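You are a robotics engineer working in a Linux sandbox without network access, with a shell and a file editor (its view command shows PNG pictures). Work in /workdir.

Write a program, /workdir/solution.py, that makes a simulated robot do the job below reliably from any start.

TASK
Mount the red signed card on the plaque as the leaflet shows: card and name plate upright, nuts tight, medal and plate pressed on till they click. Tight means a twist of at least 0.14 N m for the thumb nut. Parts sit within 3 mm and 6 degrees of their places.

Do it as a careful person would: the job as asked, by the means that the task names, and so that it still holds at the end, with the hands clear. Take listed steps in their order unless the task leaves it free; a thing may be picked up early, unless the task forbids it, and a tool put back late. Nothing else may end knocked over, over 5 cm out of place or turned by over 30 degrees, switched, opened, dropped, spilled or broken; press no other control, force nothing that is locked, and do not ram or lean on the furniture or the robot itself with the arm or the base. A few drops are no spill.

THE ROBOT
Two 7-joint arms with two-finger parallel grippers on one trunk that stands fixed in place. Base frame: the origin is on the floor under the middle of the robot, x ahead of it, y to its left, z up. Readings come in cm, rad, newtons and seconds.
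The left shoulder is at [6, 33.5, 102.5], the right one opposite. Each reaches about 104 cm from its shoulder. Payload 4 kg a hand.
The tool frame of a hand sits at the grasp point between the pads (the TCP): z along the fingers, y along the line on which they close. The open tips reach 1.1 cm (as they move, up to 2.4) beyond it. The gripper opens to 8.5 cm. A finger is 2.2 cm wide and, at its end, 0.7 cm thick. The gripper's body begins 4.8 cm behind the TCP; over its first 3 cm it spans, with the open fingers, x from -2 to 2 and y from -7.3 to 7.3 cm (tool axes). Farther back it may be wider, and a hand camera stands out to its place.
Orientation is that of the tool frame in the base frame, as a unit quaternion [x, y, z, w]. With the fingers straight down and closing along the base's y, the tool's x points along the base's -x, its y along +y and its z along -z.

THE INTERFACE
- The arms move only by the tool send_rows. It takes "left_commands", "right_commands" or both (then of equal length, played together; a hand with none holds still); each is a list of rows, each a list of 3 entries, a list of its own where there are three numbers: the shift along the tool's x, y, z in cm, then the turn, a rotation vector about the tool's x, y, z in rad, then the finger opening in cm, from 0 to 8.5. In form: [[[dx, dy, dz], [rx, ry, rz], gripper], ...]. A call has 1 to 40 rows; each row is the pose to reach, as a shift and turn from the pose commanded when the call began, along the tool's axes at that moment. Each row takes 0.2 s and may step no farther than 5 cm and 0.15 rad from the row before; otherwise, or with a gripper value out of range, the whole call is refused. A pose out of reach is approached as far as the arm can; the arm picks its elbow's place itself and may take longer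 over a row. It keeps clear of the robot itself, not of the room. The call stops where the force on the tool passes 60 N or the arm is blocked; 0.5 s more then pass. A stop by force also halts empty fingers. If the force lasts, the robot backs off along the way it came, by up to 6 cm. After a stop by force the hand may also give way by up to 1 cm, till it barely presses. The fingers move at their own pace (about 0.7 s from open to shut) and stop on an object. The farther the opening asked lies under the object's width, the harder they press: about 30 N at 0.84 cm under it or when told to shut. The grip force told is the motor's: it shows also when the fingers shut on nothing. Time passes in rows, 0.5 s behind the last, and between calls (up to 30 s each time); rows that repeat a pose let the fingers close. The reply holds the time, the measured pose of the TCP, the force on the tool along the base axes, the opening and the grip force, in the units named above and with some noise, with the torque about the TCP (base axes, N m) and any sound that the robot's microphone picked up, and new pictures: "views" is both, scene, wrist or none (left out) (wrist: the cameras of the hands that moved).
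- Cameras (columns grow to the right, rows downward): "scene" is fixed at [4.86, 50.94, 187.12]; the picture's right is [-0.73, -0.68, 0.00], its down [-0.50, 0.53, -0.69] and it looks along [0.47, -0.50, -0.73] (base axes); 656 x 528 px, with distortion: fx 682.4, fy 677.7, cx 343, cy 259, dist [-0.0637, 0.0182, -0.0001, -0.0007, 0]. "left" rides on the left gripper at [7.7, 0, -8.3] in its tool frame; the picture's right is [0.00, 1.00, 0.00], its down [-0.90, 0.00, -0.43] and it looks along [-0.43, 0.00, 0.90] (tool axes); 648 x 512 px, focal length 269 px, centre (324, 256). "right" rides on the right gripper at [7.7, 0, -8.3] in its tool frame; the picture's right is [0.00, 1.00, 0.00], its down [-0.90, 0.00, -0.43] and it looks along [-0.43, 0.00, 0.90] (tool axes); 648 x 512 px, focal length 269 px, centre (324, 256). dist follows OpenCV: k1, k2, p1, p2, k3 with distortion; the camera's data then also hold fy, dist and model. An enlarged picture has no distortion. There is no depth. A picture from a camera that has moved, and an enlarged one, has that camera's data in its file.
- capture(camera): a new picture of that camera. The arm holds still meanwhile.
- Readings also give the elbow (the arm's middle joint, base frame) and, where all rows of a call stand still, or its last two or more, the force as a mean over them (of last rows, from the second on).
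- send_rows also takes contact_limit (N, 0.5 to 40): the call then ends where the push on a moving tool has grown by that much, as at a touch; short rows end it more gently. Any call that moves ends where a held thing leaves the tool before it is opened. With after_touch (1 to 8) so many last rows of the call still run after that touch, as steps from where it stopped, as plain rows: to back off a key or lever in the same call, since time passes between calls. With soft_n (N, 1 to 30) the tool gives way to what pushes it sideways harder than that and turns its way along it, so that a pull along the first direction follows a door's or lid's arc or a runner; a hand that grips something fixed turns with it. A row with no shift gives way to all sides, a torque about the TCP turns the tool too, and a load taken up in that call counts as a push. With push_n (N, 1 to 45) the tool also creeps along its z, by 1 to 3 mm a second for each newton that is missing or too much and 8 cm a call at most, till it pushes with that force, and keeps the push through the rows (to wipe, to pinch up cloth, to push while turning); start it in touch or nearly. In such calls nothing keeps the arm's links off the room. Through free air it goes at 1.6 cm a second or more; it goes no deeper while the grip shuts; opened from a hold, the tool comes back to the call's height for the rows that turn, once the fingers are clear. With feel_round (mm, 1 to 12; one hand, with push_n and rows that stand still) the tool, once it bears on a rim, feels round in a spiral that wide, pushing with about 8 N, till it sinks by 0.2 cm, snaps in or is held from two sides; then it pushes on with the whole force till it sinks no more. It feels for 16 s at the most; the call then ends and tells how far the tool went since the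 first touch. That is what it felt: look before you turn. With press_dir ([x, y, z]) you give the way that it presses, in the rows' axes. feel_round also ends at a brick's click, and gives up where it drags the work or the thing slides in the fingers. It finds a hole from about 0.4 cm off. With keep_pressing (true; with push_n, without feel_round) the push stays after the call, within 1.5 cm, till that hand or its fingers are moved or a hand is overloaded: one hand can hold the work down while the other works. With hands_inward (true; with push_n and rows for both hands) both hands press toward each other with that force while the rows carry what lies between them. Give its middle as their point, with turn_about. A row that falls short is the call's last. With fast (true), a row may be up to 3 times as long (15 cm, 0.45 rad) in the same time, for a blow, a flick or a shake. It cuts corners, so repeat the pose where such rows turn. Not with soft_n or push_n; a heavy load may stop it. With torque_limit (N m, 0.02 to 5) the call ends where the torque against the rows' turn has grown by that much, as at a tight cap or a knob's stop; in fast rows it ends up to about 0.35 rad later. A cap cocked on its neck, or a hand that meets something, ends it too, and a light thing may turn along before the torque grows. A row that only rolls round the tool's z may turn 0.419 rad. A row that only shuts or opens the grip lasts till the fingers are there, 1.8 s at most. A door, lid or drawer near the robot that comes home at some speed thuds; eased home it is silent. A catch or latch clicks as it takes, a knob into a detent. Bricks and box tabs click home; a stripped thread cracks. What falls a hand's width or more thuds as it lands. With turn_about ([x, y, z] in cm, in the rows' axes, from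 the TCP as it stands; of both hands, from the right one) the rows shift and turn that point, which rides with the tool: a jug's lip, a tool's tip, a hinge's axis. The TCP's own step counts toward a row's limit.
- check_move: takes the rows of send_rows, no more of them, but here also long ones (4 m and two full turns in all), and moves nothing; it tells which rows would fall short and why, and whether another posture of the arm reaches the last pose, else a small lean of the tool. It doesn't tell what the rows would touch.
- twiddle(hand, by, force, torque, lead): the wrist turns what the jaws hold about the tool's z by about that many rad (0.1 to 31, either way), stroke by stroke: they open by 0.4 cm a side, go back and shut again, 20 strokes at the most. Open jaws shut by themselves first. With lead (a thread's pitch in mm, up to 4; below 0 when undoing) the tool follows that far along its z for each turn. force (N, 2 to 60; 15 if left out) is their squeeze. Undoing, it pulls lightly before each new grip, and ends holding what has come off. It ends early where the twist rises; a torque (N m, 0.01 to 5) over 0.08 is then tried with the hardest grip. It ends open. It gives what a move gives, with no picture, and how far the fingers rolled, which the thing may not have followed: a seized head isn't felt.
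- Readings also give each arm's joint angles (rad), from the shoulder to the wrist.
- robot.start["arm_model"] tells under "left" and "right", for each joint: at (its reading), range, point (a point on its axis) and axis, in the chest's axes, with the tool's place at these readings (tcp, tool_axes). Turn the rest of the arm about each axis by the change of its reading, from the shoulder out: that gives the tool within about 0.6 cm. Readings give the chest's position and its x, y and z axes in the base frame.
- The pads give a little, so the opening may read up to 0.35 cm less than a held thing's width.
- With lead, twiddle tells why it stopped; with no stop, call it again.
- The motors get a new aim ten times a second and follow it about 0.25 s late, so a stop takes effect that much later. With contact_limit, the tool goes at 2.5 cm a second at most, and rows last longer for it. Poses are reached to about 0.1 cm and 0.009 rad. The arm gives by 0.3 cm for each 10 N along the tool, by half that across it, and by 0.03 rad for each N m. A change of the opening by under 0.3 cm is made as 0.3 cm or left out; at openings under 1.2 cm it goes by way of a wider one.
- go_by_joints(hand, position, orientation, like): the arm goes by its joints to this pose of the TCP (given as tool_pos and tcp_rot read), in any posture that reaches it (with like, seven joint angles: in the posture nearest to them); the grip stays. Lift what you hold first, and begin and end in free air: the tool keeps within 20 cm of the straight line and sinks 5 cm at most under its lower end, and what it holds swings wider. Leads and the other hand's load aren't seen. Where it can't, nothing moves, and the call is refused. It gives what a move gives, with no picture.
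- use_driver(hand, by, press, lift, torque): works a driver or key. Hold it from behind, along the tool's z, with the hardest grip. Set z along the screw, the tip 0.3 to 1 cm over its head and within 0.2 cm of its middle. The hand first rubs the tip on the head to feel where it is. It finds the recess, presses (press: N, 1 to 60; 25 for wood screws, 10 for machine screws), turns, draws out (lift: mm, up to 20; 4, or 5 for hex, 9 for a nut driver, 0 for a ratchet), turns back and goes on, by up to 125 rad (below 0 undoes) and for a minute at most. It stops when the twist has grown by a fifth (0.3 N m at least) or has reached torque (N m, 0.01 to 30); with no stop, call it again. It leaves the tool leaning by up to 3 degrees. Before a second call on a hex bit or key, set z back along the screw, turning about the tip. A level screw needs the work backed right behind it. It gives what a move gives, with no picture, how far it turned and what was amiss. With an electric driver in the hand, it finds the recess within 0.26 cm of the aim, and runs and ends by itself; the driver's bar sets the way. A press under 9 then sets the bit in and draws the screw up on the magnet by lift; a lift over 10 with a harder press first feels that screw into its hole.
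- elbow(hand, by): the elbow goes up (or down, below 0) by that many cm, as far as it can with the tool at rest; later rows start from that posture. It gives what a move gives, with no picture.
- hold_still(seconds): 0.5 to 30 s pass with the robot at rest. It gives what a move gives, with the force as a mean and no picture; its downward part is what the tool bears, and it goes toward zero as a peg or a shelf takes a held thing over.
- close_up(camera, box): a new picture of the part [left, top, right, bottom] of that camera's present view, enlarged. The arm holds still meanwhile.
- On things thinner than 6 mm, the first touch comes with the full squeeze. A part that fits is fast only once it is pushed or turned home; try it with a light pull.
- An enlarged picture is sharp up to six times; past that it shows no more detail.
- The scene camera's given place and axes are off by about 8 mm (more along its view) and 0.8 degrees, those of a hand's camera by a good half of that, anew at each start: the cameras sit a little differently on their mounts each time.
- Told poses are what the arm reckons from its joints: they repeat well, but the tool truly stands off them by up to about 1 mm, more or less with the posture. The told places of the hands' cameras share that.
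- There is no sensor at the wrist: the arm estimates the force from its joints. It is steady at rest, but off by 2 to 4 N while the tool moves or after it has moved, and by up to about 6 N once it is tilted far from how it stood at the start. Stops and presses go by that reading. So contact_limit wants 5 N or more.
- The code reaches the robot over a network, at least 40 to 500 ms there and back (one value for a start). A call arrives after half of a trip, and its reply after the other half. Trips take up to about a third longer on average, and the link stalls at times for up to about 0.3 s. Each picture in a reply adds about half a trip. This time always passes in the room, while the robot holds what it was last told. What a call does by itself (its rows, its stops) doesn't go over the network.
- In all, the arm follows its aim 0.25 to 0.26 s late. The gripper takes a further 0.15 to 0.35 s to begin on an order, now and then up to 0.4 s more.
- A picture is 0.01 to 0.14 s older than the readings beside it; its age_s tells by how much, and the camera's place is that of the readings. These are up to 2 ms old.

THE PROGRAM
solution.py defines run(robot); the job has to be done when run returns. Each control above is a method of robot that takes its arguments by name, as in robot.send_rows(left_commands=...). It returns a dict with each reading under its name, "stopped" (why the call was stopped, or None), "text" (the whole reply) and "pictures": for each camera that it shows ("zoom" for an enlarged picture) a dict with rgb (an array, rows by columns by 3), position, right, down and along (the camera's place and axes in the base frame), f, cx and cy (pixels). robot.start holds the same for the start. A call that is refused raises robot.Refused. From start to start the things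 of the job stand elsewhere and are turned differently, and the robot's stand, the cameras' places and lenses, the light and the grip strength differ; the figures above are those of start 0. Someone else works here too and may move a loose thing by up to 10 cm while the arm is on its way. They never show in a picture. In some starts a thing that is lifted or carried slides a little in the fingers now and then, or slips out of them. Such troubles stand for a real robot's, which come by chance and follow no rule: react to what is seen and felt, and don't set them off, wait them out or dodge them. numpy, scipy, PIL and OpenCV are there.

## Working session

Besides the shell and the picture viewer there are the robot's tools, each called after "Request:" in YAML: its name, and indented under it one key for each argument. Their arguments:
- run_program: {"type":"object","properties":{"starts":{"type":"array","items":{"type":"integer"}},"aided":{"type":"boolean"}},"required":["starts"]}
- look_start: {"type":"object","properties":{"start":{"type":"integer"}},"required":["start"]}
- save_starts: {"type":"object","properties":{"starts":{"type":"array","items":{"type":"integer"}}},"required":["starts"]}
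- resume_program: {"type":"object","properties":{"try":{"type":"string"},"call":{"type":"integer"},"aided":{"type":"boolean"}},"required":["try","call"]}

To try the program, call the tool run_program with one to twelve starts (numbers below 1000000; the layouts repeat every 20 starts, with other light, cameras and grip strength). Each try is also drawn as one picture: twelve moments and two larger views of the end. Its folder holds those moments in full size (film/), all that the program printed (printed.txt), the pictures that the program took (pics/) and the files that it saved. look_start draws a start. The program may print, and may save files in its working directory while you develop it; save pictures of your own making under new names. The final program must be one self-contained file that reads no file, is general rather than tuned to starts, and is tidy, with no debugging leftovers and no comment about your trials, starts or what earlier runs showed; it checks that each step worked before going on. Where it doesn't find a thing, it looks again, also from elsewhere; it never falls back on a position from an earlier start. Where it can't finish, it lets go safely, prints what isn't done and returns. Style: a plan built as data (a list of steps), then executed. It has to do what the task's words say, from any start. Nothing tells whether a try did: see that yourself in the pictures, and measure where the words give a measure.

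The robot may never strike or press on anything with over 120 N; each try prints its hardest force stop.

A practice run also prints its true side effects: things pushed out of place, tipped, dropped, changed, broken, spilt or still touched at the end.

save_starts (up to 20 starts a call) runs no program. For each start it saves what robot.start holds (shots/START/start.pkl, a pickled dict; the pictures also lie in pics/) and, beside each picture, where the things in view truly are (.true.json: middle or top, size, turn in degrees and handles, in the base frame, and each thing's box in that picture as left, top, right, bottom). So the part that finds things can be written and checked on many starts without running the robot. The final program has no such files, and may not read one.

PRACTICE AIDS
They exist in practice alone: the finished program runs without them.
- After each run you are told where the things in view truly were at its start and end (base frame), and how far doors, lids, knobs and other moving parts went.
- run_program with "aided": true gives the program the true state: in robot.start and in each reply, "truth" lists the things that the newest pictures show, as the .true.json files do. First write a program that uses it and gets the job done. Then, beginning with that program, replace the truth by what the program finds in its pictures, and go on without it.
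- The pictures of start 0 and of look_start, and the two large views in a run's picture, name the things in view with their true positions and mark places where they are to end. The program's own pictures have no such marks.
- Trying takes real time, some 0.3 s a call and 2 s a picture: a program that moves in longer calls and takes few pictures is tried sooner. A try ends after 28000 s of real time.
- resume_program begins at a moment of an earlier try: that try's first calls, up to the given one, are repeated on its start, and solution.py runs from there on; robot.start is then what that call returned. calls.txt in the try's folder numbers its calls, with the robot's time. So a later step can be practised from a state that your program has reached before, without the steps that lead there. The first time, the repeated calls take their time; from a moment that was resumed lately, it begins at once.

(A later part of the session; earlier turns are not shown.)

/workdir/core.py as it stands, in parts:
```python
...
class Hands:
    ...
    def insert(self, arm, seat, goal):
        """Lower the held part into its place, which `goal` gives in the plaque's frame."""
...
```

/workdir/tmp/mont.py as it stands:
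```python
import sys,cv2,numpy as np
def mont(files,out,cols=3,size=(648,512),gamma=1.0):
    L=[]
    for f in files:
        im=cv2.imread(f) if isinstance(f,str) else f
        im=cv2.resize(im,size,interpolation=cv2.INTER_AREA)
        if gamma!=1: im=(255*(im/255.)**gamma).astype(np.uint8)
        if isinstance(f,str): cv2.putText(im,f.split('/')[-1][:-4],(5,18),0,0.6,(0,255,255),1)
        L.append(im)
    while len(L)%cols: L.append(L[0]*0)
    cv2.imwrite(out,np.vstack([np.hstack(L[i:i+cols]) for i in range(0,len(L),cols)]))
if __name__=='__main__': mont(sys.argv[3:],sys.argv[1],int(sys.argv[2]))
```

```bash
cd /workdir; sed -n '1395,1662p' solution.py
```

```text
        return found.score > 0.75 * kind.sure


# ---------------------------------------------------------------------------------------------
# Choosing how to take a thing, and where to bring it first if it cannot go on at once
# ---------------------------------------------------------------------------------------------

SLACK, LEAST_SLACK = 0.9, 0.5    # how much wider than a thing the fingers come and go
APPROACH = 2.4                   # the last stretch to a thing, along the fingers
DROP = 0.16                      # from how high over its seat a part may be let go
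GIVE = 0.15                      # how far the fingertips may be pushed back by what a thing lies on
STEEPEST = 1.2                   # how far the hand may lean
TOPPLE = 0.85                    # the slope at which a thing held by its faces is stood down, to topple flat


@dataclass(eq=False)
class Transfer:
    """One way to take a thing (`held` is its pose in the tool frame) and the pose to bring it to.

    With no width, the shut fingertips press on top of it.
    """
    arm: Arm
    held: np.ndarray
    width: float
    goal: np.ndarray = None
    final: bool = False


@lru_cache(maxsize=None)
def holds(kind):
    """Every way the pads can hold a thing: how poor each is, the thing's pose in the tool frame, its width."""
    result = []
    for grip, end in product(kind.grips, (-np.pi / 2, np.pi / 2)):
        depth, pitches = grip.waist + grip.bite, np.arange(-grip.pitches, min(grip.pitches + 1, 24)) * np.pi / 24
        for pitch, offset, along, less in product(pitches, np.unique(np.linspace(-grip.span, grip.span, 7)),
                                                  (0.0, -0.6, 0.6), (0.0, 0.1, 0.2, 0.4)):
            if depth - less > 0.12:
                tool = (grip.frame @ turn(z=end) @ turn(x=np.pi) @ shift(offset) @ turn(y=pitch)
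                        @ shift(along, 0, grip.bite - less - tip_reach(grip.width)))
                cost = grip.cost + 0.25 * abs(offset) + 0.3 * abs(along) + less / depth
                result.append((cost, inverse(tool), grip.width))
    return tuple(map(np.array, zip(*result)))


def cheapest_first(options, *surcharges):
    """Yield (cost, item) in the order of the cost plus the item's surcharges, worked out only as needed."""
    heap = [(cost, index, 0, item) for index, (cost, item) in enumerate(options)]
    heapq.heapify(heap)
    while heap:
        cost, index, paid, item = heapq.heappop(heap)
        if paid == len(surcharges):
            yield cost, item
        elif (extra := surcharges[paid](item)) < np.inf:
            heapq.heappush(heap, (cost + extra, index, paid + 1, item))


def cheapest(options, *surcharges):
    return next(cheapest_first(options, *surcharges), (np.inf, None))


def lean(tool):
    """Angle between the fingers and straight down."""
    return np.arccos(np.clip(-tool[..., 2, 2], -1, 1))


def stretch(way, pose):
    """How awkward it is for the arm to hold a thing at this pose; infinite if out of reach."""
    tool = pose @ inverse(way.held)
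    postures = [way.arm.posture(stop) for stop in (tool, tool @ shift(z=-1.0))]
    spare, bends, rolls = min(posture[0] for posture in postures), *np.abs(postures).T[1:]
    failures = sum(np.linalg.norm((failure - tool)[:2, 3]) < 2.5 and apart(failure, tool)[1] < 0.3
                   for failure in way.arm.failures)
    if (spare < 0.1 or bends.min() < 0.35 or bends.max() > 2.0 or rolls.max() > WRIST_ROLL_LIMIT
            or failures > 2 or way.arm.is_hemmed_in(tool)):
        return np.inf
    return (0.8 * failures ** 2 + 0.1 * max(0.0, 6.0 - spare) + 0.8 * max(0.0, 2.0 - spare)
            + 0.4 * max(0.0, rolls.max() - 2.0) + 0.01 * rolls.max()
            + 0.003 * np.linalg.norm(tool[:3, 3] - way.arm.shoulder))


class Planner:
    """Weighs the ways of taking a thing by the arms' reach and the room around the hand."""

    def __init__(self, bench, arms):
        self.bench, self.arms = bench, arms

    def forget_failures(self):
        for arm in self.arms:
            arm.failures.clear()

    def tightness(self, thing, way, pose, give=GIVE):
        """How cramped the hand is when it holds the thing at this pose; infinite if it does not fit in."""
        def room(back, slack):
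            return self.bench.room(tool @ shift(z=-back), way.width + slack, (thing,))

        tool = pose @ inverse(way.held)
        stages = ((give, 0.0), (give, LEAST_SLACK), (1.2, LEAST_SLACK), (APPROACH, LEAST_SLACK))
        if any(room(*stage) < -0.02 for stage in stages):
            return np.inf
        return (2.0 * max(0.0, -room(0.0, 0.0))
                + 3.0 * max(0.0, 0.25 - min(room(back, SLACK) for back in (0.3, 1.2, APPROACH))))

    def opening_round(self, thing, tool, width):
        """How wide the fingers may open round a thing."""
        roomy = all(self.bench.room(tool @ shift(z=-back), width + SLACK, (thing,)) > 0
                    for back in (0.3, 1.2, APPROACH))
        return min(MAX_OPENING, width + (SLACK if roomy else LEAST_SLACK))

    def ways(self, thing, pose, slant=np.pi, offset=np.inf):
        """(cost, Transfer) for each hold that does not lean the hand too far with the thing at this pose.

        slant, offset: how askew and how far off the middle the thing may sit between the fingers
        """
        costs, helds, widths = holds(thing.kind)
        leans = lean(pose[:3, :3] @ helds[:, :3, :3].transpose(0, 2, 1))
        usable = (leans < STEEPEST) & (lean(helds) <= slant) & (abs(helds[:, 0, 3]) <= offset)
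        return [(cost + 0.1 * (arm is not thing.seen_by), Transfer(arm, held, width)) for arm in self.arms
                for cost, held, width in zip((costs + 0.7 * leans)[usable], helds[usable], widths[usable])]

    def best_pick(self, thing, pose, ways):
        return cheapest(ways, lambda way: stretch(way, pose), lambda way: self.tightness(thing, way, pose))

    def onto_seat(self, thing, pose, seat):
        """The cost and the best way of taking a thing from a pose straight to its seat, if there is one."""
        kind = thing.kind
        goals = [seat @ turn(z=index * 2 * np.pi / kind.alike) for index in range(kind.alike)]
        ways = self.ways(thing, pose, 0.01, 0.01) if kind is nut else self.ways(thing, pose, 0.7, 2.6)
        at_start = lru_cache(maxsize=None)(lambda way: self.tightness(thing, way, pose))
        cost, move = cheapest([(cost + 1.5 * lean(way.held), (way, goal)) for cost, way in ways for goal in goals],
                              lambda move: stretch(move[0], pose) + stretch(*move), lambda move: at_start(move[0]),
                              lambda move: self.tightness(thing, move[0], shift(z=DROP) @ move[1], 0.0))
        return cost, move and replace(move[0], goal=move[1], final=True)

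    def spots(self, thing, rails):
        """Places where a thing can be laid: on the rests, and a broad one on their rails or beside the studs."""
        spots = [self.bench.plaque.pose @ shift(5.2)] if thing.kind.is_broad else []
        for kind, places in ((frame_rest, FRAME_RAILS), (card_rest, CARD_RAILS)):
            for rest in self.bench.all(kind):
                spots += [rest.pose @ shift(x, y) for x, y in product((-6.5, -3, 0, 3, 6.5), (-6, -3.2))]
                spots += [rest.pose @ shift(x, y, RAIL_HEIGHT) for x, y in places if rails]
        return spots

    @staticmethod
    def releases(kind, way, sideways):
        """Poses in which a thing so held may be let go: (cost, that pose, the pose it then comes to lie in)."""
        line, side = way.held[1, :3], np.sign(way.held[2, 0])
        if abs(line[2]) > 0.5:
            hinge = shift(side * kind.shape.high[0])
            return [(0.0, hinge @ turn(y=side * TOPPLE) @ inverse(hinge), np.eye(4))]
        square = turn(z=-np.arctan2(line[1], line[0]))
        if sideways:
            return [(0.0, turn(x=tip) @ square, turn(x=tip) @ square) for tip in (np.pi / 2, -np.pi / 2)]
        return [(abs(tip), turn(x=tip) @ square, square) for tip in (0.0, *kind.tips, *np.negative(kind.tips))]

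    def lay_downs(self, thing, ways, sideways=False):
        """Ways to lay a thing down, each with another pose that it comes to lie in."""
        shape, options, used = thing.kind.shape, [], set()
        places = {rails: [(0.01 * np.linalg.norm(spot[:3, 3] - thing.middle) - 0.3 * (spot[2, 3] - self.bench.table),
                           spot @ turn(z=angle))
                          for spot in self.spots(thing, rails) for angle in np.arange(12) * np.pi / 6]
                  for rails in (False, True)}
        for cost, way in ways:
            for extra, *poses in self.releases(thing.kind, way, sideways):
                released, lying = (shift(z=-apply(pose, shape.hull)[:, 2].min()) @ pose for pose in poses)
                tool, (points, margins) = released @ inverse(way.held), hand_points(round(way.width, 1))
                fall = max(0.0, np.max(margins - apply(tool, points)[:, 2]))
                if lean(tool) < STEEPEST and fall < 0.45:
                    options += [(cost + extra + lean(tool) + 2.0 * fall + far,
                                 (way, place, shift(z=fall) @ released, lying))
                                for far, place in places[thing.kind.is_broad and tilt(released) < 0.1]]

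        def key(pose):
            return (*np.round(pose[:2, 3] / 2), *np.round(pose[:2, 2 if sideways else 0], 1))

        def crowded(move):
            _, place, _, lying = move
            if key(place @ lying) in used:
                return np.inf
            under = self.bench.surface(apply(place @ lying, shape.filling() * (1 + 0.5 / shape.radius)), (thing,))
            return 0.0 if under.max() < place[2, 3] + 0.1 else np.inf

        for _, (way, place, released, lying) in cheapest_first(
                options, lambda move: stretch(move[0], move[1] @ move[2]), crowded,
                lambda move: self.tightness(thing, move[0], move[1] @ move[2], 0.0)):
            if key(place @ lying) not in used:
                used.add(key(place @ lying))
                yield replace(way, goal=place @ released), place @ lying

    def picks(self, thing, pose):
        """For each arm and each slant of the thing between the fingers, the best way to take it."""
        groups = {}
        for cost, way in self.ways(thing, pose):
            slant = (way.arm, way.width, *np.round(way.held[:3, 2], 2), round(way.held[0, 3], 1))
            groups.setdefault(slant, []).append((cost, way))
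        return [best for group in groups.values() if (best := self.best_pick(thing, pose, group))[1]]

    def by_way_of_a_rest(self, thing, pose, seat, sideways):
        """A first move that lays the thing where it can be taken better: face up, or else on its side."""
        for way, lying in islice(self.lay_downs(thing, self.picks(thing, pose), sideways), 12 if sideways else 60):
            if self.by_way_of_a_rest(thing, lying, seat, False) if sideways else self.onto_seat(thing, lying, seat)[1]:
                return way
        return None

    def pressing(self, thing, goal, top):
        """The cost and the best way of keeping the shut fingertips at a point on a thing while it goes to a pose."""
        options = []
        for arm, angle, pitch in product(self.arms, np.arange(8) * np.pi / 4, (0.0, -0.3, 0.3, -0.6, 0.6)):
            tool = (pointing_down(top, heading(thing.pose) + angle) @ turn(y=pitch)
                    @ shift(1.1 * np.sign(pitch), 0, -tip_reach(0.0)))
            options.append((3.0 * abs(pitch) + 0.1 * abs(np.sin(2 * angle)) + 0.1 * (arm is not thing.seen_by),
                            Transfer(arm, inverse(tool) @ thing.pose, 0.0, goal)))
        return cheapest(options, lambda way: stretch(way, thing.pose) + stretch(way, goal),
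                        lambda way: max(self.tightness(thing, way, between(thing.pose, goal, share))
                                        for share in np.linspace(0, 1, 5)))

    def by_dragging(self, thing):
        """A way to drag a thing that cannot be taken as it lies to where it lies flat and free.

        A broad thing that leans is pressed at its high edge, which tips it level, and drawn uphill.
        """
        def gap(pose):
            return self.bench.gaps(apply(shift(z=0.2) @ pose, shape.filling()), (thing,)).min()

        def way_to(lying):
            return self.pressing(thing, shift(*(lying - start)[:2, 3]) @ thing.pose, top)

        shape, start, uphill = thing.kind.shape, thing.pose, np.zeros(2)
        top = np.r_[thing.middle[:2], apply(start, shape.hull)[:, 2].max()]
        if thing.kind.is_broad and tilt(start) > 0.1:
            slope, uphill = start[2, :2], -unit(start[:2, 2])
            top = apply(start, [*slope / np.max(abs(slope) / (shape.high[:2] - 0.2)), 0])
            start = shift(*top) @ swing(start[:3, 2], UP) @ shift(*-top) @ start
        options, wanted = [], min(0.0, gap(start) - 0.05)
        for course in unit(disc(1.0, sides=16)):
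            for length in np.arange(1, 17) / 2:
                moved = shift(*length * course) @ start
                if (gap(moved) < wanted or course @ uphill < 0.5 * uphill @ uphill
                        or self.bench.astray(moved[:3, 3]) > self.bench.astray(start[:3, 3])):
                    break
                if length % 1 == 0:
                    lying = self.bench.resting(thing, moved)
                    options.append((0.12 * abs(length - 3) + 6.0 * tilt(lying), lying))
        _, lying = cheapest(options, lambda lying: way_to(lying)[0],
                            lambda lying: min(2.0, self.best_pick(thing, lying, self.ways(thing, lying, 0.01))[0]))
        return None if lying is None else way_to(lying)[1]

    def next_transfer(self, thing, seat):
        way = (self.onto_seat(thing, thing.pose, seat)[1] or self.by_way_of_a_rest(thing, thing.pose, seat, False)
               or thing.kind in (nut, plate) and self.by_way_of_a_rest(thing, thing.pose, seat, True)
               or self.by_dragging(thing))
        if not way:
            thing.seen_by = None
            self.forget_failures()
            raise Setback(f"there is no way to take the {thing.kind.name} as it lies")
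        return way


# ---------------------------------------------------------------------------------------------
# Handling
# ---------------------------------------------------------------------------------------------

HOVER = 1.3                      # how far over its counterpart a part waits while the hand takes aim
TOUCH = 10.0                     # push at which a lowered thing has landed
DRAG = 7.0                       # push under which a thing follows the fingertips
PRESS = 36.0                     # push that sends the medal or the plate home
THREAD_LEAD, TIGHT = 1.0, 0.22   # mm a turn, N m
```

```bash
cd /workdir; sed -n '1662,2034p' solution.py
```

```text
@dataclass
class Seat:
    """Where a part belongs on the plaque.

    entry: how far above that it first meets its counterpart
    proud: how far above that a corner may seem to stand when the part is home
    """
    kind: Kind
    pose: np.ndarray
    entry: float
    proud: float = 0.4


class Hands:
    """Takes things up, lays them down, and fits them."""

    def __init__(self, bench, motion, eyes, planner):
        self.bench, self.motion, self.eyes, self.planner = bench, motion, eyes, planner

    def disturb(self, thing):
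        """Note that a thing is about to move, so that it is measured afresh."""
        thing.seen_by, self.eyes.overview = None, []

    def reach_round(self, thing, way):
        """Bring the open fingers to either side of a thing."""
        arm, tool = way.arm, thing.pose @ inverse(way.held)
        above = arm.within_reach(tool @ shift(z=-APPROACH), 0.2)
        self.motion.go(arm, above, self.planner.opening_round(thing, tool, way.width))
        thing.pose = self.eyes.confirm(arm, thing)
        tool = thing.pose @ inverse(way.held)
        self.disturb(thing)
        arm.move(tool @ shift(z=-1.8))
        arm.move(tool, step=0.25, contact_limit=TOUCH)
        if apart(arm.measured, tool)[0] > 0.2:
            arm.move(above)
            raise arm.fail(f"the fingers did not get round the {thing.kind.name}", tool)

    def pick(self, thing, way):
        arm = way.arm
        self.reach_round(thing, way)
        arm.fingers(max(0.0, way.width - thing.kind.squeeze))
        miss = (inverse(arm.measured) @ thing.pose - way.held)[:3, 3]
        arm.holding, arm.held, arm.width = thing, shift(miss[0], 0, miss[2]) @ way.held, way.width
        if not arm.grips() or abs(arm.opening - way.width) > min(0.3, 0.8 * way.width):
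            tool = arm.pose
            self.let_go(arm)
            raise arm.fail(f"the fingers did not close properly on the {thing.kind.name}", tool)
        arm.move(arm.within_reach(shift(z=1.6) @ arm.pose, 0.2), step=0.6)
        self.eyes.check_hold(arm)

    def let_go(self, arm):
        """Open the fingers and draw them back along themselves."""
        thing, arm.holding = arm.holding, None
        thing.pose = arm.pose @ arm.held
        arm.fingers(self.planner.opening_round(thing, arm.pose, max(arm.opening, arm.width)))
        self.draw_back(arm)

    def draw_back(self, arm):
        arm.move(arm.within_reach(arm.pose @ shift(z=-APPROACH), 0.1), step=1.5)

    def set_down(self, arm, sink):
        """Lower what is held by so much or until it lands, and let go of it."""
        arm.move(shift(z=-sink - 0.03) @ arm.pose, step=0.2, contact_limit=TOUCH)
        self.let_go(arm)

    def lay_down(self, arm, goal):
        self.motion.go(arm, shift(z=1.6) @ goal @ inverse(arm.held))
        self.eyes.check_hold(arm)
        hull = arm.holding.kind.shape.hull
        self.set_down(arm, apply(arm.pose @ arm.held, hull)[:, 2].min() - apply(goal, hull)[:, 2].min())

    def put_aside(self, arm):
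        """Lay what is held on a rest or, with no way to one, right where the hand is."""
        thing = arm.holding
        arm.move(arm.within_reach(shift(z=1.5) @ arm.pose, 0.2), step=1.0)
        thing.pose = arm.pose @ arm.held
        hold = Transfer(arm, arm.held, arm.width)
        for way, _ in islice(self.planner.lay_downs(thing, [(0.0, hold)]), 3):
            try:
                return self.lay_down(arm, way.goal)
            except Setback:
                if not (arm.holding and arm.grips()):
                    raise
        thing.pose = arm.pose @ arm.held
        return self.set_down(arm, thing.pose[2, 3] - self.bench.resting(thing, thing.pose)[2, 3])

    def free_hands(self):
        """After a setback: lay down what is still held, and note where something was lost."""
        for arm in self.motion.arms:
            if arm.holding and arm.grips():
                self.put_aside(arm)
            elif arm.holding:
                thing, arm.holding = arm.holding, None
                thing.pose, self.bench.plaque.seen_by = self.bench.resting(thing, arm.pose @ arm.held), None
                self.draw_back(arm)

    def drag(self, thing, way):
        """Set the shut fingertips on a thing and slide it along."""
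        arm, tool = way.arm, thing.pose @ inverse(way.held)
        self.motion.go(arm, arm.within_reach(shift(z=1.6) @ tool, 0.2), 0.0)
        self.disturb(thing)
        arm.failures.append(tool)
        sink = 0.6 + 3.0 * np.sin(tilt(thing.pose)) * thing.kind.is_broad
        arm.move(shift(z=-sink) @ tool, step=0.12, contact_limit=DRAG)
        arm.move(shift(*(way.goal - thing.pose)[:2, 3]) @ arm.pose, step=0.41, push_n=DRAG)
        thing.pose, self.bench.plaque.seen_by = way.goal, None
        self.draw_back(arm)

    def insert(self, arm, seat, goal):
        """Lower the held part into its place, which `goal` gives in the plaque's frame."""
        board, kind = self.bench.plaque, seat.kind

        def tool_at(rise):
            return board.pose @ shift(z=rise) @ goal @ inverse(arm.held)

        def has_entered(share):
            """Whether the part has gone in by a share of its way; a nut need only stand on its stud."""
            rise = arm.position[2] - tool_at(0)[2, 3]
            arm.expect_load()
            return rise < (seat.entry + 0.15 if kind is nut else seat.entry * (1 - share))

        self.motion.go(arm, arm.within_reach(tool_at(seat.entry + HOVER), 0.5))
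        for _ in range(3):
            if not self.eyes.check_hold(arm):
                raise arm.fail(f"the {kind.name} cannot be made out in the fingers")
            arm.holding.pose = arm.pose @ arm.held
            self.bench.move_plaque(self.eyes.confirm(arm, board, LEVEL, self.bench.parts()))
            if self.bench.room(tool_at(0.3), arm.opening, (arm.holding,)) < 0:
                raise Setback(f"the {kind.name} has slid too far in the fingers")
            if kind is nut and (lean(arm.held) > 0.07 or abs(arm.held[0, 3]) > 0.16):
                raise Setback("the thumb nut sits askew in the fingers")
            arm.move(tool_at(seat.entry + 0.4), step=1.5)
            arm.rest()
            arm.follow(arm.line(tool_at(seat.entry + 0.4), tool_at(-0.12), 0.12), contact_limit=TOUCH)
            if has_entered(0.5):
                return
            arm.send([arm.pose] * 2, arm.grip, push_n=TOUCH, feel_round=3, press_dir=(-UP @ arm.pose[:3, :3]).tolist())
            if has_entered(0.25):
                return
            arm.move(tool_at(seat.entry + HOVER), step=1.0)
        raise arm.fail(f"the {kind.name} does not go into its place")

    def screw_down(self, arm, thing):
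        """Turn the nut between the fingers down its stud until it is tight."""
        arm.holding = None
        try:
            for _ in range(4):
                reply = arm.call("twiddle", hand=arm.name, by=31.0, lead=THREAD_LEAD, torque=TIGHT)
                thing.pose = arm.measured @ arm.held
                if reply["stopped"]:
                    break
        finally:
            arm.grip = arm.opening
            self.draw_back(arm)
        if "torque asked" not in (reply["stopped"] or ""):
            raise arm.fail("the thumb nut did not come tight")

    def press_home(self, thing):
        """Push a part straight down with the shut fingertips."""
        _, way = self.planner.pressing(thing, thing.pose, thing.pose[:3, 3])
        if way is None:
            raise Setback(f"no hand can press on the {thing.kind.name}")
        arm, tool = way.arm, thing.pose @ inverse(way.held)
        self.motion.go(arm, shift(z=1.0) @ tool, 0.0)
        self.disturb(thing)
        arm.move(shift(z=-2.0) @ tool, step=0.1, contact_limit=PRESS)
        self.draw_back(arm)
        arm.rest()


# ---------------------------------------------------------------------------------------------
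# The job
# ---------------------------------------------------------------------------------------------

class Job:
    """The actions that the steps of the plan are made of."""

    def __init__(self, robot):
        self.bench = Bench()
        self.motion = Motion(robot, self.bench)
        self.eyes = Eyes(self.bench, self.motion)
        self.planner = Planner(self.bench, self.motion.arms)
        self.hands = Hands(self.bench, self.motion, self.eyes, self.planner)

    def get_ready(self):
        self.motion.get_ready()

    def calibrate(self):
        self.eyes.find_table()
        self.eyes.find_fixture(leaflet)
        for arm in self.motion.arms:
            self.eyes.calibrate(arm)

    def survey(self):
        """Find everything on the table."""
        board = self.bench.plaque
        self.bench.things = [board, *self.bench.all(leaflet)]
        self.eyes.locate(board)
        self.bench.table = board.pose[2, 3] - plaque.height
        self.eyes.overview = []
        for kind in (leaflet, frame_rest, card_rest):
            self.eyes.find_fixture(kind)
        for kind in (card, other_card, medal, plate, cover, bed, nut, nut, nut, nut):
            self.eyes.search(kind)
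        self.bench.keep_off_walls(self.motion.arms[1].shoulder)

    def place_of(self, seat):
        """The seat's pose in the base frame; the card's goes halfway with the bed's play on the studs."""
        place = self.bench.plaque.pose @ seat.pose
        if seat.kind is card:
            return shift(*(self.bench.all(bed)[0].pose - place)[:2, 3] / 2) @ place
        return place

    def misfit(self, thing, seat):
        """How far a part is from its seat: sideways, upward at its highest corner, and by its turn."""
        error = inverse(self.place_of(seat)) @ thing.pose
        period = 2 * np.pi / thing.kind.alike
        error = error @ turn(z=-period * round(heading(error) / period))
        angle = np.arccos(np.clip(error[2, 2], -1, 1)) if thing.kind is nut else np.linalg.norm(rotvec(error))
        return np.linalg.norm(error[:2, 3]), apply(error, thing.kind.shape.hull)[:, 2].max(), angle

    def is_begun(self, thing, seat):
        """Whether a part already stands in its seat; one that is to be screwed or pressed need not be home."""
        aside, rise, angle = self.misfit(thing, seat)
        highest = {nut: seat.entry + 0.15, medal: seat.entry - 0.1, plate: seat.entry - 0.1}.get(seat.kind, seat.proud)
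        return aside < 0.25 and angle < 0.1 and rise < highest

    def part_for(self, seat):
        """The loose part to use for a seat: one that has strayed, else the one that lies best."""
        def effort(thing):
            if thing.seen_by is None or np.linalg.norm(thing.middle - self.bench.plaque.middle) < PLAQUE.radius:
                return -1.0 / (1.0 + self.misfit(thing, seat)[0])
            return min(self.planner.onto_seat(thing, thing.pose, self.place_of(seat))[0], 99.0 - thing.pose[2, 2])

        loose = [thing for thing in self.bench.all(seat.kind) if thing.seat is None]
        return min(loose, key=effort) if len(loose) > 1 else loose[0]

    def bring(self, seat):
        """Get a part into its seat; gives the part, and the arm if that still holds it."""
        thing, board = self.part_for(seat), self.bench.plaque
        for _ in range(10):
            if thing.seen_by is None:
                self.eyes.locate(thing)
            if board.seen_by is None:
                self.eyes.locate_plaque(self.motion.nearest(board.middle))
            if self.is_begun(thing, seat) and board.seen_by is not thing.seen_by:
                self.eyes.locate_plaque(thing.seen_by)
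            if self.is_begun(thing, seat):
                return thing, None
            way = self.planner.next_transfer(thing, self.place_of(seat))
            if way.final and board.seen_by is not way.arm:
                self.eyes.locate_plaque(way.arm)
            elif thing.seen_by is not way.arm:
                self.eyes.locate(thing, way.arm)
            elif way.final:
                self.hands.pick(thing, way)
                self.hands.insert(way.arm, seat, inverse(board.pose) @ way.goal)
                return thing, way.arm
            elif way.width:
                self.hands.pick(thing, way)
                self.hands.lay_down(way.arm, way.goal)
            else:
                self.hands.drag(thing, way)
        raise Setback(f"the {seat.kind.name} could not be brought to its place")

    def accept(self, thing, seat, arm=None, proud=None):
        """Look whether a part sits home; from then on it counts as one with the plaque."""
        board, kind = self.bench.plaque, seat.kind
        thing.seen_by = None
        self.eyes.locate_plaque(arm or board.seen_by)
        poses = [shift(z=rise) @ self.place_of(seat) @ turn(z=twist)
                 for rise in (0.0, 0.4) for twist in ((0.0, 0.17, 0.34) if kind is nut else (0.0,))]
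        for close in (False, True):
            views = self.eyes.close_views(board.seen_by, kind, poses[0][:3, 3]) if close else board.views
            found = best_fits(kind.shape, poses, views, (0.3, 0.2, *FINE), 1, LEVEL if kind is medal else FREE)[0]
            if found.score > 1.1 * kind.sure:
                break
        thing.pose = found.pose
        aside, rise, angle = self.misfit(thing, seat)
        if found.score < 0.7 * kind.sure or aside > 0.25 or not -0.3 < rise < (proud or seat.proud) or angle > 0.12:
            raise Setback(f"the {kind.name} does not sit home")
        local = inverse(board.pose) @ found.pose
        thing.seat = shift(*local[:2, 3], seat.pose[2, 3]) @ turn(z=heading(local))
        self.bench.move_plaque(board.pose)

    def lay_on(self, seat):
        thing, arm = self.bring(seat)
        if arm:
            self.hands.let_go(arm)
        self.accept(thing, seat, arm)

    def screw_on(self, seat):
        thing, arm = self.bring(seat)
        if arm is None:
            way = self.planner.next_transfer(thing, self.place_of(seat))
            arm, way.arm.held = way.arm, way.held
            self.hands.reach_round(thing, way)
        self.hands.screw_down(arm, thing)
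        self.accept(thing, seat, arm)

    def press_on(self, seat):
        """Put a part in and press it home; if no click is heard, it has to be seen to lie flush."""
        def clicks():
            return sum(arm.clicks for arm in self.motion.arms)

        before = clicks()
        thing, arm = self.bring(seat)
        if arm:
            self.hands.let_go(arm)
        self.hands.press_home(thing)
        self.accept(thing, seat, arm, None if clicks() > before else 0.15)

    def clear_hands(self):
        for arm in self.motion.arms:
            self.motion.park(arm)


@dataclass
class Step:
    """One step of the plan; it is given up after so many tries or so many seconds."""
    title: str
    action: object
    arguments: tuple = ()
    tries: int = 12
    patience: float = 900.0


PLAN = [
    Step("bring the hands in front", Job.get_ready, tries=2),
    Step("calibrate the hands' cameras", Job.calibrate, tries=2),
    Step("find the parts", Job.survey, tries=2),
    Step("set the card bed on the studs", Job.lay_on, (Seat(bed, shift(FRAME_X, 0, 1.2), 2.5),)),
    Step("lay the red card upright in the bed", Job.lay_on, (Seat(card, shift(FRAME_X, 0, 1.1), 0.4, 0.28),)),
    Step("set the cover on the studs", Job.lay_on, (Seat(cover, shift(FRAME_X, 0, 1.8), 1.3),)),
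    *[Step(f"screw thumb nut {number} down tight", Job.screw_on, (Seat(nut, shift(*STUDS[index], 3.2), 0.7),))
      for number, index in enumerate((0, 3, 1, 2), 1)],
    Step("press the medal on", Job.press_on, (Seat(medal, shift(*MEDAL_HOLE, 0.8), 0.7),)),
    Step("press the name plate on, upright", Job.press_on, (Seat(plate, shift(*PLATE_SLOT, 0.8), 0.7),)),
    Step("take the hands away", Job.clear_hands, tries=4),
]


def carry_out(job, step):
    """Try a step until it has worked; tell whether it did. A fit that breaks down counts as a setback.

    After a try that got nowhere, the next one begins with the hands at their waiting places.
    """
    job.planner.forget_failures()
    deadline, begun = job.motion.clock + step.patience, None
    for _ in range(step.tries):
        stalled, begun = job.motion.clock == begun, job.motion.clock
        try:
            job.hands.free_hands()
            if stalled:
                job.clear_hands()
            step.action(job, *step.arguments)
            return True
        except (Setback, ValueError) as setback:
            print(f"{step.title}: {setback}")
        if job.motion.clock > deadline:
            break
    return False


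def run(robot):
    job = Job(robot)
    undone = list(PLAN)
    while undone and carry_out(job, undone[0]):
        undone.pop(0)
    if len(undone) > 1 and carry_out(job, undone[-1]):
        undone.pop()
    print("Not done: " + "; ".join(step.title for step in undone) if undone else "The card is mounted.")
```

```bash
cd /workdir; sed -n '935,1192p' solution.py; cat runs/025_start196/printed.txt
```

```text
        change = least_squares(misses, change, loss="soft_l1", f_scale=0.01, x_scale=[1, 1, 1, 0.05, 0.05, 0.05] * 2).x
        pose, correction = anchor @ nudge(change[6:]), nudge(change[:6])
        poses = [view.camera @ inverse(view.camera @ correction) @ pose for view in views]
    return correction, min(fit(kind.shape, pose, [view], (0.08,), FIXED).score for pose, view in zip(poses, views))


# ---------------------------------------------------------------------------------------------
# What is on the table, and how the hands get about in it
# ---------------------------------------------------------------------------------------------

@dataclass(eq=False)
class Thing:
    """A thing where it was last seen.

    seen_by, views: the arm that measured it there, and its pictures
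    seat: once it is mounted, its pose on the plaque
    """
    kind: Kind
    pose: np.ndarray
    seen_by: Arm = None
    views: list = field(default_factory=list)
    seat: np.ndarray = None

    @property
    def middle(self):
        return apply(self.pose, [0, 0, self.kind.shape.low[2] / 2])

    def outline(self, margin):
        return apply(self.pose, self.kind.shape.box(margin))


class Bench:
    """The table's height, the things on it, and the bounds that the hands keep within."""

    def __init__(self):
        self.table, self.things = -np.inf, []
        self.back, self.right = np.inf, -np.inf

    def all(self, kind):
        return [thing for thing in self.things if thing.kind is kind]

    @property
    def plaque(self):
        return self.all(plaque)[0]

    def parts(self, skip=None):
        """Shape and pose of each part that may hide something."""
        return [(thing.kind.shape, thing.pose) for thing in self.things if thing.kind.grips and thing is not skip]

    def move_plaque(self, pose):
        self.plaque.pose = pose
        for thing in self.things:
            if thing.seat is not None:
                thing.pose = pose @ thing.seat

    def keep_off_walls(self, shoulder):
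        """The light tent and the wall stand beyond the things: go no farther than the hand's size past them."""
        places = np.array([thing.pose[:3, 3] for thing in self.things])
        self.back, self.right = places[:, 0].max() + 12.0, min(places[:, 1].min(), shoulder[1] - 3.0) - 12.0

    def gaps(self, points, skip=()):
        """How far each point stays from the table, the bounds and the things."""
        gaps = np.min([points[:, 2] - self.table, self.back - points[:, 0], points[:, 1] - self.right], 0)
        for thing in self.things:
            if thing not in skip:
                shape, box = thing.kind.shape, thing.outline(2.5)
                near = np.flatnonzero(points[:, 2] < box[:, 2].max())
                local = apply(inverse(thing.pose), points[near])
                inside = np.all((local > shape.low - 2.5) & (local < shape.high + 2.5), 1)
                if inside.any():
                    gaps[near[inside]] = np.minimum(gaps[near[inside]], shape.distance(local[inside]))
        return np.minimum(gaps, 2.5)

    def surface(self, points, skip=()):
        """The height of what lies uppermost at the place of each point."""
        floor, heights = at_height(points[:, :2], self.table), np.zeros(len(points))
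        for thing in self.things:
            if thing not in skip:
                local = inverse(thing.pose)
                rays = np.tile(-local[:3, 2], (len(points), 1))
                heights = np.maximum(heights, -Shape.meets(apply(local, floor), rays, thing.kind.shape.faces))
        return self.table + heights

    def resting(self, thing, pose):
        """About how a thing lies when let down from a pose: a broad one tips onto what bears it."""
        shape = thing.kind.shape
        slope, pose = (0.7, shift(*pose[:3, 3]) @ turn(z=heading(pose))) if thing.kind.is_broad else (0.0, pose)
        points = apply(pose, shape.filling())
        lacks = self.surface(points, (thing,)) - points[:, 2]
        levers = np.c_[np.ones(len(points)), points[:, :2] - pose[:2, 3]]
        lift, along_x, along_y = linprog([1, 0, 0], -levers, -lacks, bounds=[(None, None), *[(-slope, slope)] * 2]).x
        return placed(swing(UP, unit([-along_x, -along_y, 1])) @ pose, pose[:3, 3] + lift * UP)

    def bears(self, thing, pose):
        """Whether a thing can lie at a pose: not sunk in the table, nor high over it with nothing near."""
        points = apply(pose, thing.kind.shape.filling())
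        lowest = points[:, 2].min() - self.table
        return -0.6 < lowest < RAIL_HEIGHT + 1.6 or abs(self.gaps(points, (thing,)).min()) < 0.6

    def spread(self):
        """The least and the greatest x and y of the plaque and the rests."""
        points = np.vstack([thing.outline(0.0) for kind in (plaque, frame_rest, card_rest) for thing in self.all(kind)])
        return points.min(0)[:2], points.max(0)[:2]

    def astray(self, point):
        """How far a point lies outside the part of the table that the plaque and the rests take up."""
        low, high = self.spread()
        return np.linalg.norm(point[:2] - np.clip(point[:2], low + 1.5, high - 1.5))

    def is_around(self, point):
        """Whether a point lies in the part of the table where things may be."""
        low, high = self.spread()
        aside = 22.0 if self.all(frame_rest) and self.all(card_rest) else 45.0
        return np.all((point[:2] > low - (12.0, aside)) & (point[:2] < high + (22.0, aside)))

    def room(self, tool, opening, skip=(), load=None):
        """Room to spare around a hand and its load (points in the tool frame); below 0 it is too tight."""
        points, margins = hand_points(round(opening, 1))
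        room = np.min(self.gaps(apply(tool, points), skip) - margins)
        return room if load is None else min(room, self.gaps(apply(tool, load), skip).min())

    def route(self, arm, goal, opening):
        """A clear path between two poses in free air: straight, or low over the things and off the bounds."""
        skip, load, points = (), None, hand_points(round(opening, 1))[0]
        if arm.holding:
            skip, load = (arm.holding,), apply(arm.held, arm.holding.kind.shape.box(0.0, 7))
            points = np.vstack([points, load])

        def raised(pose, height, back=0.0, left=0.0):
            lift = self.table + height - apply(pose, points)[:, 2].min()
            return arm.within_reach(shift(-back, left, max(lift, 0.0)) @ pose, 2.0)

        def end_first(stops):
            """The same route with a broad load turned along it, so that it would bridge the gaps if it fell."""
            loads = [stop @ arm.held for stop in stops[1:3]]
            course = np.arctan2(*(loads[1] - loads[0])[1::-1, 3])
            options = [[arm.within_reach(shift(*pose[:3, 3]) @ turn(z=course + side - heading(pose))
                                         @ shift(*-pose[:3, 3]) @ stop, 2.0) for pose, stop in zip(loads, stops[1:3])]
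                       for side in (-np.pi / 2, np.pi / 2)]
            rolls = [np.array([arm.posture(pose)[2] for pose in (stops[0], *turned, goal)]) for turned in options]
            efforts = [abs(np.diff(roll)).sum() + 100 * (abs(roll).max() > WRIST_ROLL_LIMIT) for roll in rolls]
            return [stops[0], *options[np.argmin(efforts)], *stops[3:]] if min(efforts) < 100 else stops

        def inland(stops):
            """The same route bent away from the table's front edge, over which a small load might roll."""
            bends = [between(stops[1], stops[2], share)[:3, 3] for share in (0.2, 0.8)]
            inward = [max(0.0, self.spread()[0][0] + 7.0 - bend[0]) for bend in bends]
            return [stops[0], *(arm.within_reach(shift(x) @ placed(stop, bend), 2.0)
                                for x, bend, stop in zip(inward, bends, stops[1:3])), *stops[3:]]

        routes = [[goal]] + [[raised(arm.pose, height), raised(arm.pose, height, *detour),
                              raised(goal, height, *detour), raised(goal, height), goal]
                             for heights in ((3.4, 4.5, 5.7, 6.6), (10.0, 14.0), (28.0,))
                             for detour in ((0, 0), (4, 0), (8, 0), (14, 0), (0, 5), (7, 7)) for height in heights]
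        if arm.holding and apart(arm.pose @ arm.held, goal @ arm.held)[0] > 6.0:
            routes = [*map(end_first if arm.holding.kind.is_broad else inland, routes[1:5]), *routes]
        wanted = min(0.8, *(self.room(end, opening, skip, load) - 0.1 for end in (arm.pose, goal)))
        spare = min(1.0, *(arm.posture(end)[0] - 0.2 for end in (arm.pose, goal)))
        for stops in routes:
            legs = [(a, b) for a, b in zip([arm.pose] + stops, stops) if not np.allclose(a, b, atol=0.01)]
            probes = [pose for leg in legs for pose in arm.line(*leg, step=1.0)]
            if all(arm.posture(pose)[0] > spare and self.room(pose, opening, skip, load) > wanted for pose in probes):
                step = 3.0 if arm.holding else 4.5
                return [pose for a, b in legs for pose in arm.line(a, b, step) + [b]] or [goal]
        raise arm.fail(f"there is no clear way for the {arm.name} hand", goal)

    def vantage(self, arm, target, height, aside):
        """A tool pose in free air from which the camera looks down on a point."""
        outward = np.arctan2(*(target - arm.shoulder)[1::-1])
        tool = pointing_down(target, outward) @ turn(y=0.35)
        eye = apply(shift(*target) @ turn(z=outward), [0.0, aside, height])
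        tool = arm.within_reach(placed(tool, eye - tool[:3, :3] @ arm.mount[:3, 3]))
        for _ in range(20):
            if self.room(tool, MAX_OPENING) > 1.0:
                break
            tool = arm.within_reach(shift(-0.4, 0.2, 0.5) @ tool)
        return tool


class Motion:
    """Takes the hands about in free air; one works over the table while the other waits aside."""

    def __init__(self, robot, bench):
        self.bench = bench
        self.arms = [Arm(robot, name) for name in ("left", "right")]

    @property
    def clock(self):
        return max(arm.clock for arm in self.arms)

    def nearest(self, point):
        return min(self.arms, key=lambda arm: np.linalg.norm(point - arm.shoulder))

    @staticmethod
    def waiting_place(arm):
        return pointing_down(arm.shoulder + WAITING_PLACE, 0.0)

    def get_ready(self):
        """Bring both hands in front of their shoulders, elbows up and wrists unwound."""
        for arm in self.arms:
            home = self.waiting_place(arm)
            if abs(arm.position[1]) > abs(home[1, 3]) + 2.5:
                inside = [min(arm.position[0], 33.0), home[1, 3], max(arm.position[2], home[2, 3])]
                arm.move(arm.rolled_to(placed(arm.pose, inside), np.clip(arm.roll, -2.8, 2.8)))
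            try:
                arm.unwind(home)
            except Setback:
                arm.move(home)
            if np.linalg.norm(arm.position - home[:3, 3]) > 1.0:
                raise Setback(f"the {arm.name} hand did not get to its waiting place")

    def park(self, arm):
        """Take a hand to its waiting place, and undo there what its arm has wound up."""
        home = self.waiting_place(arm)
        try:
            if np.linalg.norm(arm.position - home[:3, 3]) > 1.0:
                self.travel(arm, home, arm.grip)
        except Setback:
            if not arm.is_wound:
                raise
            arm.move(arm.within_reach(placed(arm.pose, [*arm.position[:2], home[2, 3]])))
        if arm.is_wound:
            arm.unwind(home)

    def go(self, arm, goal, opening=MAX_OPENING):
        """Take a hand to a pose once the other one is out of its way."""
        for other in self.arms:
            if other is not arm:
                self.park(other)
        if arm.is_wound and not arm.holding:
            self.park(arm)
        self.travel(arm, goal, arm.grip if arm.holding else opening)

    def travel(self, arm, goal, opening):
        for _ in range(2):
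            if not arm.follow(self.bench.route(arm, goal, opening), opening):
                arm.rest()
                arm.expect_load()
                raise arm.fail(f"the {arm.name} hand was stopped on its way", goal)
            arm.raise_elbow()
            if np.all(np.less(apart(arm.measured, goal), (0.6, 0.05))):
                return
        raise arm.fail(f"the {arm.name} hand fell short of its goal", goal)


# ---------------------------------------------------------------------------------------------
# Looking
# ---------------------------------------------------------------------------------------------

# Places of a hand's camera for looking over the table, from its shoulder: ahead, inward, up.
STATIONS = (((32, 0, 38), (32, 22, 38)), ((40, -2, 36), (40, 15, 36), (25, 12, 36)))
# Poses for calibrating a camera: the wrist's roll, then the tool's shift (x, y) and turn (x, y).
CALIBRATION_POSES = ((-2.1, 0, 0, 0, 0), (0, 0, 0, 0, 0), (0, -3, 0, 0, 0.4),
                     (0, -3, -5, 0.3, 0.15), (0, -3, 5, -0.3, 0.15), (2.1, 0, 0, 0, 0))

CONVINCING = 0.21    # a fit's score times its colours' match, from which no other place need be looked at

screw thumb nut 3 down tight: the thumb nut is not where it was
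press the name plate on, upright: the name plate is not where it was
press the name plate on, upright: there is no clear way for the right hand
The card is mounted.
```

```bash
cd /workdir; sed -n '1192,1396p' solution.py; cat runs/026_start196/pics/105_zoom.json
```

```text
class Eyes:
    """Finds things with the hands' cameras and keeps the bench's record of them true."""

    def __init__(self, bench, motion):
        self.bench, self.motion = bench, motion
        self.overview = []

    def look_over(self, stations):
        self.overview = []
        for arm in self.motion.arms:
            for ahead, inward, up in stations:
                eye = arm.shoulder + [ahead, -arm.side * inward, up]
                tool = pointing_down(eye, 0.0) @ turn(y=0.44)
                self.motion.go(arm, placed(tool, eye - tool[:3, :3] @ arm.mount[:3, 3]))
                self.overview.append(arm.look(eye + corners((-15, 34), (-26, 26), (-46,))))

    def overviews(self):
        """The overview at hand, if any, and then new ones from other places."""
        new = STATIONS[::-1] if self.overview else STATIONS
        if self.overview:
            yield self.overview
        for stations in new:
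            self.look_over(stations)
            yield self.overview

    def is_free(self, point, view, sought):
        """Whether what shows at a point is neither a drawing on the leaflet nor another known thing."""
        for thing in self.bench.things:
            if thing.kind is leaflet:
                local = apply(inverse(thing.pose), [view.eye, point])
                if LEAFLET.depth(local[0], local[1:])[0] < 0:
                    return False
            elif thing is not sought and (thing.kind is sought.kind or thing.kind.shape.radius < 4):
                if off_line(view.eye, point, thing.middle) < thing.kind.shape.radius + 0.3:
                    return False
        return True

    def sightings(self, sought, count):
        """Where the overview shows something like the thing sought, the likeliest place first."""
        kind, found, distinct = sought.kind, [], []
        for view in self.overview:
            middle = [view.eye[0] + 10, view.eye[1], self.bench.table + kind.height]
            found += [sighting for sighting in sweep(kind, view, middle, (26, 28), 3 * count)
                      if self.bench.is_around(sighting.pose[:3, 3])
                      and self.is_free(sighting.pose[:3, 3], view, sought)]
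        for sighting in sorted(found, key=lambda sighting: -sighting.score):
            if sighting.score > 0.15 and all(np.linalg.norm((sighting.pose - other.pose)[:3, 3]) > 2.0
                                             for other in distinct):
                distinct.append(sighting)
        return distinct[:count]

    def find_table(self):
        """The plaque's rough pose, which gives the table's height."""
        for views in self.overviews():
            inner = sorted(views, key=lambda view: abs(view.eye[1]))[:2]
            guesses = sorted((sweep(plaque, view, view.eye + [10, 0, -drop], (26, 28))[0]
                              for view in inner for drop in range(32, 62, 3)), key=lambda sighting: -sighting.score)
            poses = [guess.pose @ turn(z=quarter * np.pi / 2) for guess in guesses[:8] for quarter in range(4)]
            found = best_fits(PLAQUE_AFAR, poses, views, (1.5, 1.0, 0.8, 0.8), 1, LEVEL)[0]
            if guesses[0].score > 0.35 and found.score > 0.45:
                self.bench.table = found.pose[2, 3] - plaque.height
                self.bench.things = [Thing(plaque, found.pose)]
                return
        raise Setback("the plaque is not to be seen")

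    def find_fixture(self, kind):
        """The leaflet or a rest: these are only to be kept clear of, so the overview will do."""
        self.bench.things = [thing for thing in self.bench.things if thing.kind is not kind]
        probe, lean = (leaflet_foot, turn(x=LEAFLET_SLOPE)) if kind is leaflet else (kind, np.eye(4))
        for views in self.overviews():
            fits = [(sighting.score, fit(kind.shape, sighting.pose @ lean, views, (1.2, 0.9, 0.6, 0.6), SLIDING))
                    for sighting in self.sightings(Thing(probe, np.eye(4)), 4)]
            fits = [(colour * found.score ** 2, found.pose) for colour, found in fits if found.score > kind.sure]
            if fits:
                self.bench.things.append(Thing(kind, max(fits, key=lambda pair: pair[0])[1]))
                return
        raise Setback(f"the {kind.name} is not to be seen")

    def calibrate(self, arm):
        """Find how the camera truly sits on the hand, from views all round a flat thing with sharp edges."""
        for _ in self.overviews():
            targets = [(rank, np.linalg.norm(sighting.pose[:3, 3] - arm.shoulder), kind, sighting.pose[:3, 3])
                       for kind in (cover, card)
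                       for rank, sighting in enumerate(self.sightings(Thing(kind, np.eye(4)), 2))]
            for _, distance, kind, point in sorted(targets, key=lambda target: target[:2]):
                if distance > 75:
                    continue
                above, views = arm.within_reach(pointing_down(point + 12 * UP, 0.0), 5.0), []
                for roll, x, y, about_x, about_y in CALIBRATION_POSES:
                    tool = arm.rolled_to(above, roll) @ shift(x, y) @ turn(about_x, about_y)
                    self.motion.go(arm, arm.within_reach(tool))
                    views.append(arm.look(point + at_height(disc(kind.shape.radius + 2.5), 0)))
                correction, score = calibration(kind, views, point)
                if score > kind.sure and np.linalg.norm(correction[:3, 3]) < 2.5:
                    arm.mount = arm.mount @ correction
                    return
        raise Setback(f"the {arm.name} camera could not be calibrated")

    def close_views(self, arm, kind, point):
        """Two enlarged views down on a point, one from either side."""
        radius, views = kind.shape.radius, []
        height = 16.0 + 0.65 * radius
        tools = [self.bench.vantage(arm, point, height, side * 0.28 * height) for side in (-1, 1)]
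        for tool in sorted(tools, key=lambda tool: np.linalg.norm(tool[:3, 3] - arm.position)):
            self.motion.go(arm, tool)
            views.append(arm.look(point + at_height(disc(radius + 2.0), 0)))
        return views

    def inspect(self, thing, point, arm=None):
        """Look closely at a place: how convincing it is that the thing lies about there, and the thing so seen."""
        kind = thing.kind
        taken = [other.middle for other in self.bench.all(kind)
                 if other is not thing and np.linalg.norm((other.middle - point)[:2]) < 8.0]
        for _ in range(2):
            looker = arm or self.motion.nearest(point)
            views = self.close_views(looker, kind, point)
            found, colour = measure(kind, views, point, taken)
            above = apply(found.pose, kind.shape.hull)[:, 2].min() - self.bench.table
            if found.score < 0.6 * kind.sure or colour < kind.tint or not -3.0 < above < 6.0:
                return 0.0, None
            if np.linalg.norm((found.pose[:3, 3] - point)[:2]) < 2.0:
                break
            point = found.pose[:3, 3]
        if found.score < kind.sure or (kind.grips and not self.bench.bears(thing, found.pose)):
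            return 0.0, None
        return found.score * colour, Thing(kind, found.pose, looker, views)

    def looks_everywhere(self, thing):
        """Close looks at each place on the table that may be the thing."""
        for _ in self.overviews():
            for sighting in self.sightings(thing, 4):
                yield self.inspect(thing, sighting.pose[:3, 3])

    def looks_from_last_place(self, thing, arm):
        """Close looks where the thing was, then all over the table afresh, then all round where it was."""
        yield self.inspect(thing, thing.middle + 0.4 * UP, arm)
        self.overview = []
        yield from self.looks_everywhere(thing)
        for point in at_height(disc(4.5, *thing.middle[:2], sides=6), self.bench.table + thing.kind.height):
            yield self.inspect(thing, point)

    @staticmethod
    def believe(thing, looks):
        """Take down the first of some looks that is convincing, or else the best."""
        best, seen = 0.0, None
        for look in looks:
            best, seen = max((best, seen), look, key=lambda look: look[0])
            if best > CONVINCING:
                break
        if seen is None:
            raise Setback(f"the {thing.kind.name} is not to be seen")
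        thing.pose, thing.seen_by, thing.views = seen.pose, seen.seen_by, seen.views
        return thing

    def search(self, kind):
        """Find a thing of a kind that is not on the bench's record yet."""
        thing = Thing(kind, np.eye(4))
        self.bench.things.append(self.believe(thing, self.looks_everywhere(thing)))

    def locate(self, thing, arm=None):
        """Measure a thing afresh; search for it if it is no longer where it was."""
        self.believe(thing, self.looks_from_last_place(thing, arm))

    def locate_plaque(self, arm):
        """Measure the plaque with this arm's camera; what is mounted on it goes along."""
        board = self.bench.plaque
        for _ in range(3):
            views = self.close_views(arm, plaque, board.pose[:3, 3])
            found = fit(PLAQUE, board.pose, views, (0.3, 0.2, *FINE), LEVEL, hidden_by=self.bench.parts())
            if board.views and found.score > plaque.sure:
                self.bench.move_plaque(found.pose)
                board.seen_by, board.views = arm, views
                return
            self.locate(board, arm)
            self.bench.move_plaque(board.pose)
        raise Setback("the plaque could not be measured")

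    def confirm(self, arm, thing, play=FREE, hidden_by=()):
        """One more look at a thing, from where the hand is: refine its pose, or tell that it has moved."""
        shape, view = thing.kind.shape, arm.look(thing.outline(0.6))
        found = fit(shape, thing.pose, thing.views + [view], FINE, play, hidden_by=hidden_by)
        score = fit(shape, found.pose, [view], (0.1, 0.08), FIXED, hidden_by=hidden_by).score
        if score < 0.7 * thing.kind.sure:
            thing.seen_by = None
            raise arm.fail(f"the {thing.kind.name} is not where it was")
        return found.pose

    def check_hold(self, arm):
        """Measure how the thing sits between the fingers; tell whether it could be made out."""
        kind = arm.holding.kind
        view = arm.look(apply(arm.pose @ arm.held, kind.shape.box(0.7)))
        arm.expect_load()
        tool, pad = view.tool, shift(z=tip_reach(arm.opening) - 0.3)
        firm = fit(kind.shape, tool @ arm.held, [view], FINE, HELD_FIRMLY, tool)
        slides = [tool @ pad @ shift(x, 0, z) @ turn(y=angle) @ inverse(pad) @ arm.held
                  for x, z, angle in product((-0.5, 0, 0.5), (0, 0.4), (-0.2, 0, 0.2))]
        loose = max((fit(kind.shape, pose, [view], (0.35, 0.25, *FINE), HELD_LOOSELY, tool) for pose in slides),
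                    key=lambda found: found.score)
        found = firm if firm.score > 0.78 * loose.score else loose
        if found.score > 0.75 * kind.sure:
            arm.held = inverse(tool) @ found.pose
        return found.score > 0.75 * kind.sure

{"position": [54.36, -25.86, 114.64], "right": [0.2733, -0.9619, 0.0022], "down": [-0.9576, -0.2718, 0.0962], "along": [-0.092, -0.0284, -0.9954], "f": 661.1, "cx": 514.8, "cy": 322.5, "age_s": 0.033}
```

```bash
cd /workdir; python - <<'E'
import sys,glob,re; sys.path.insert(0,'tmp')
from mont import mont
P='runs/026_start196/pics/'
fs=sorted(f for f in glob.glob(P+'*_zoom.png') if 7<=int(f.split('/')[-1][:3])<=164 and not 26<=int(f.split('/')[-1][:3])<=63)
print(len(fs))
mont(fs,'tmp/m196b.png',cols=7,size=(284,224))
E
```

```text
32
```

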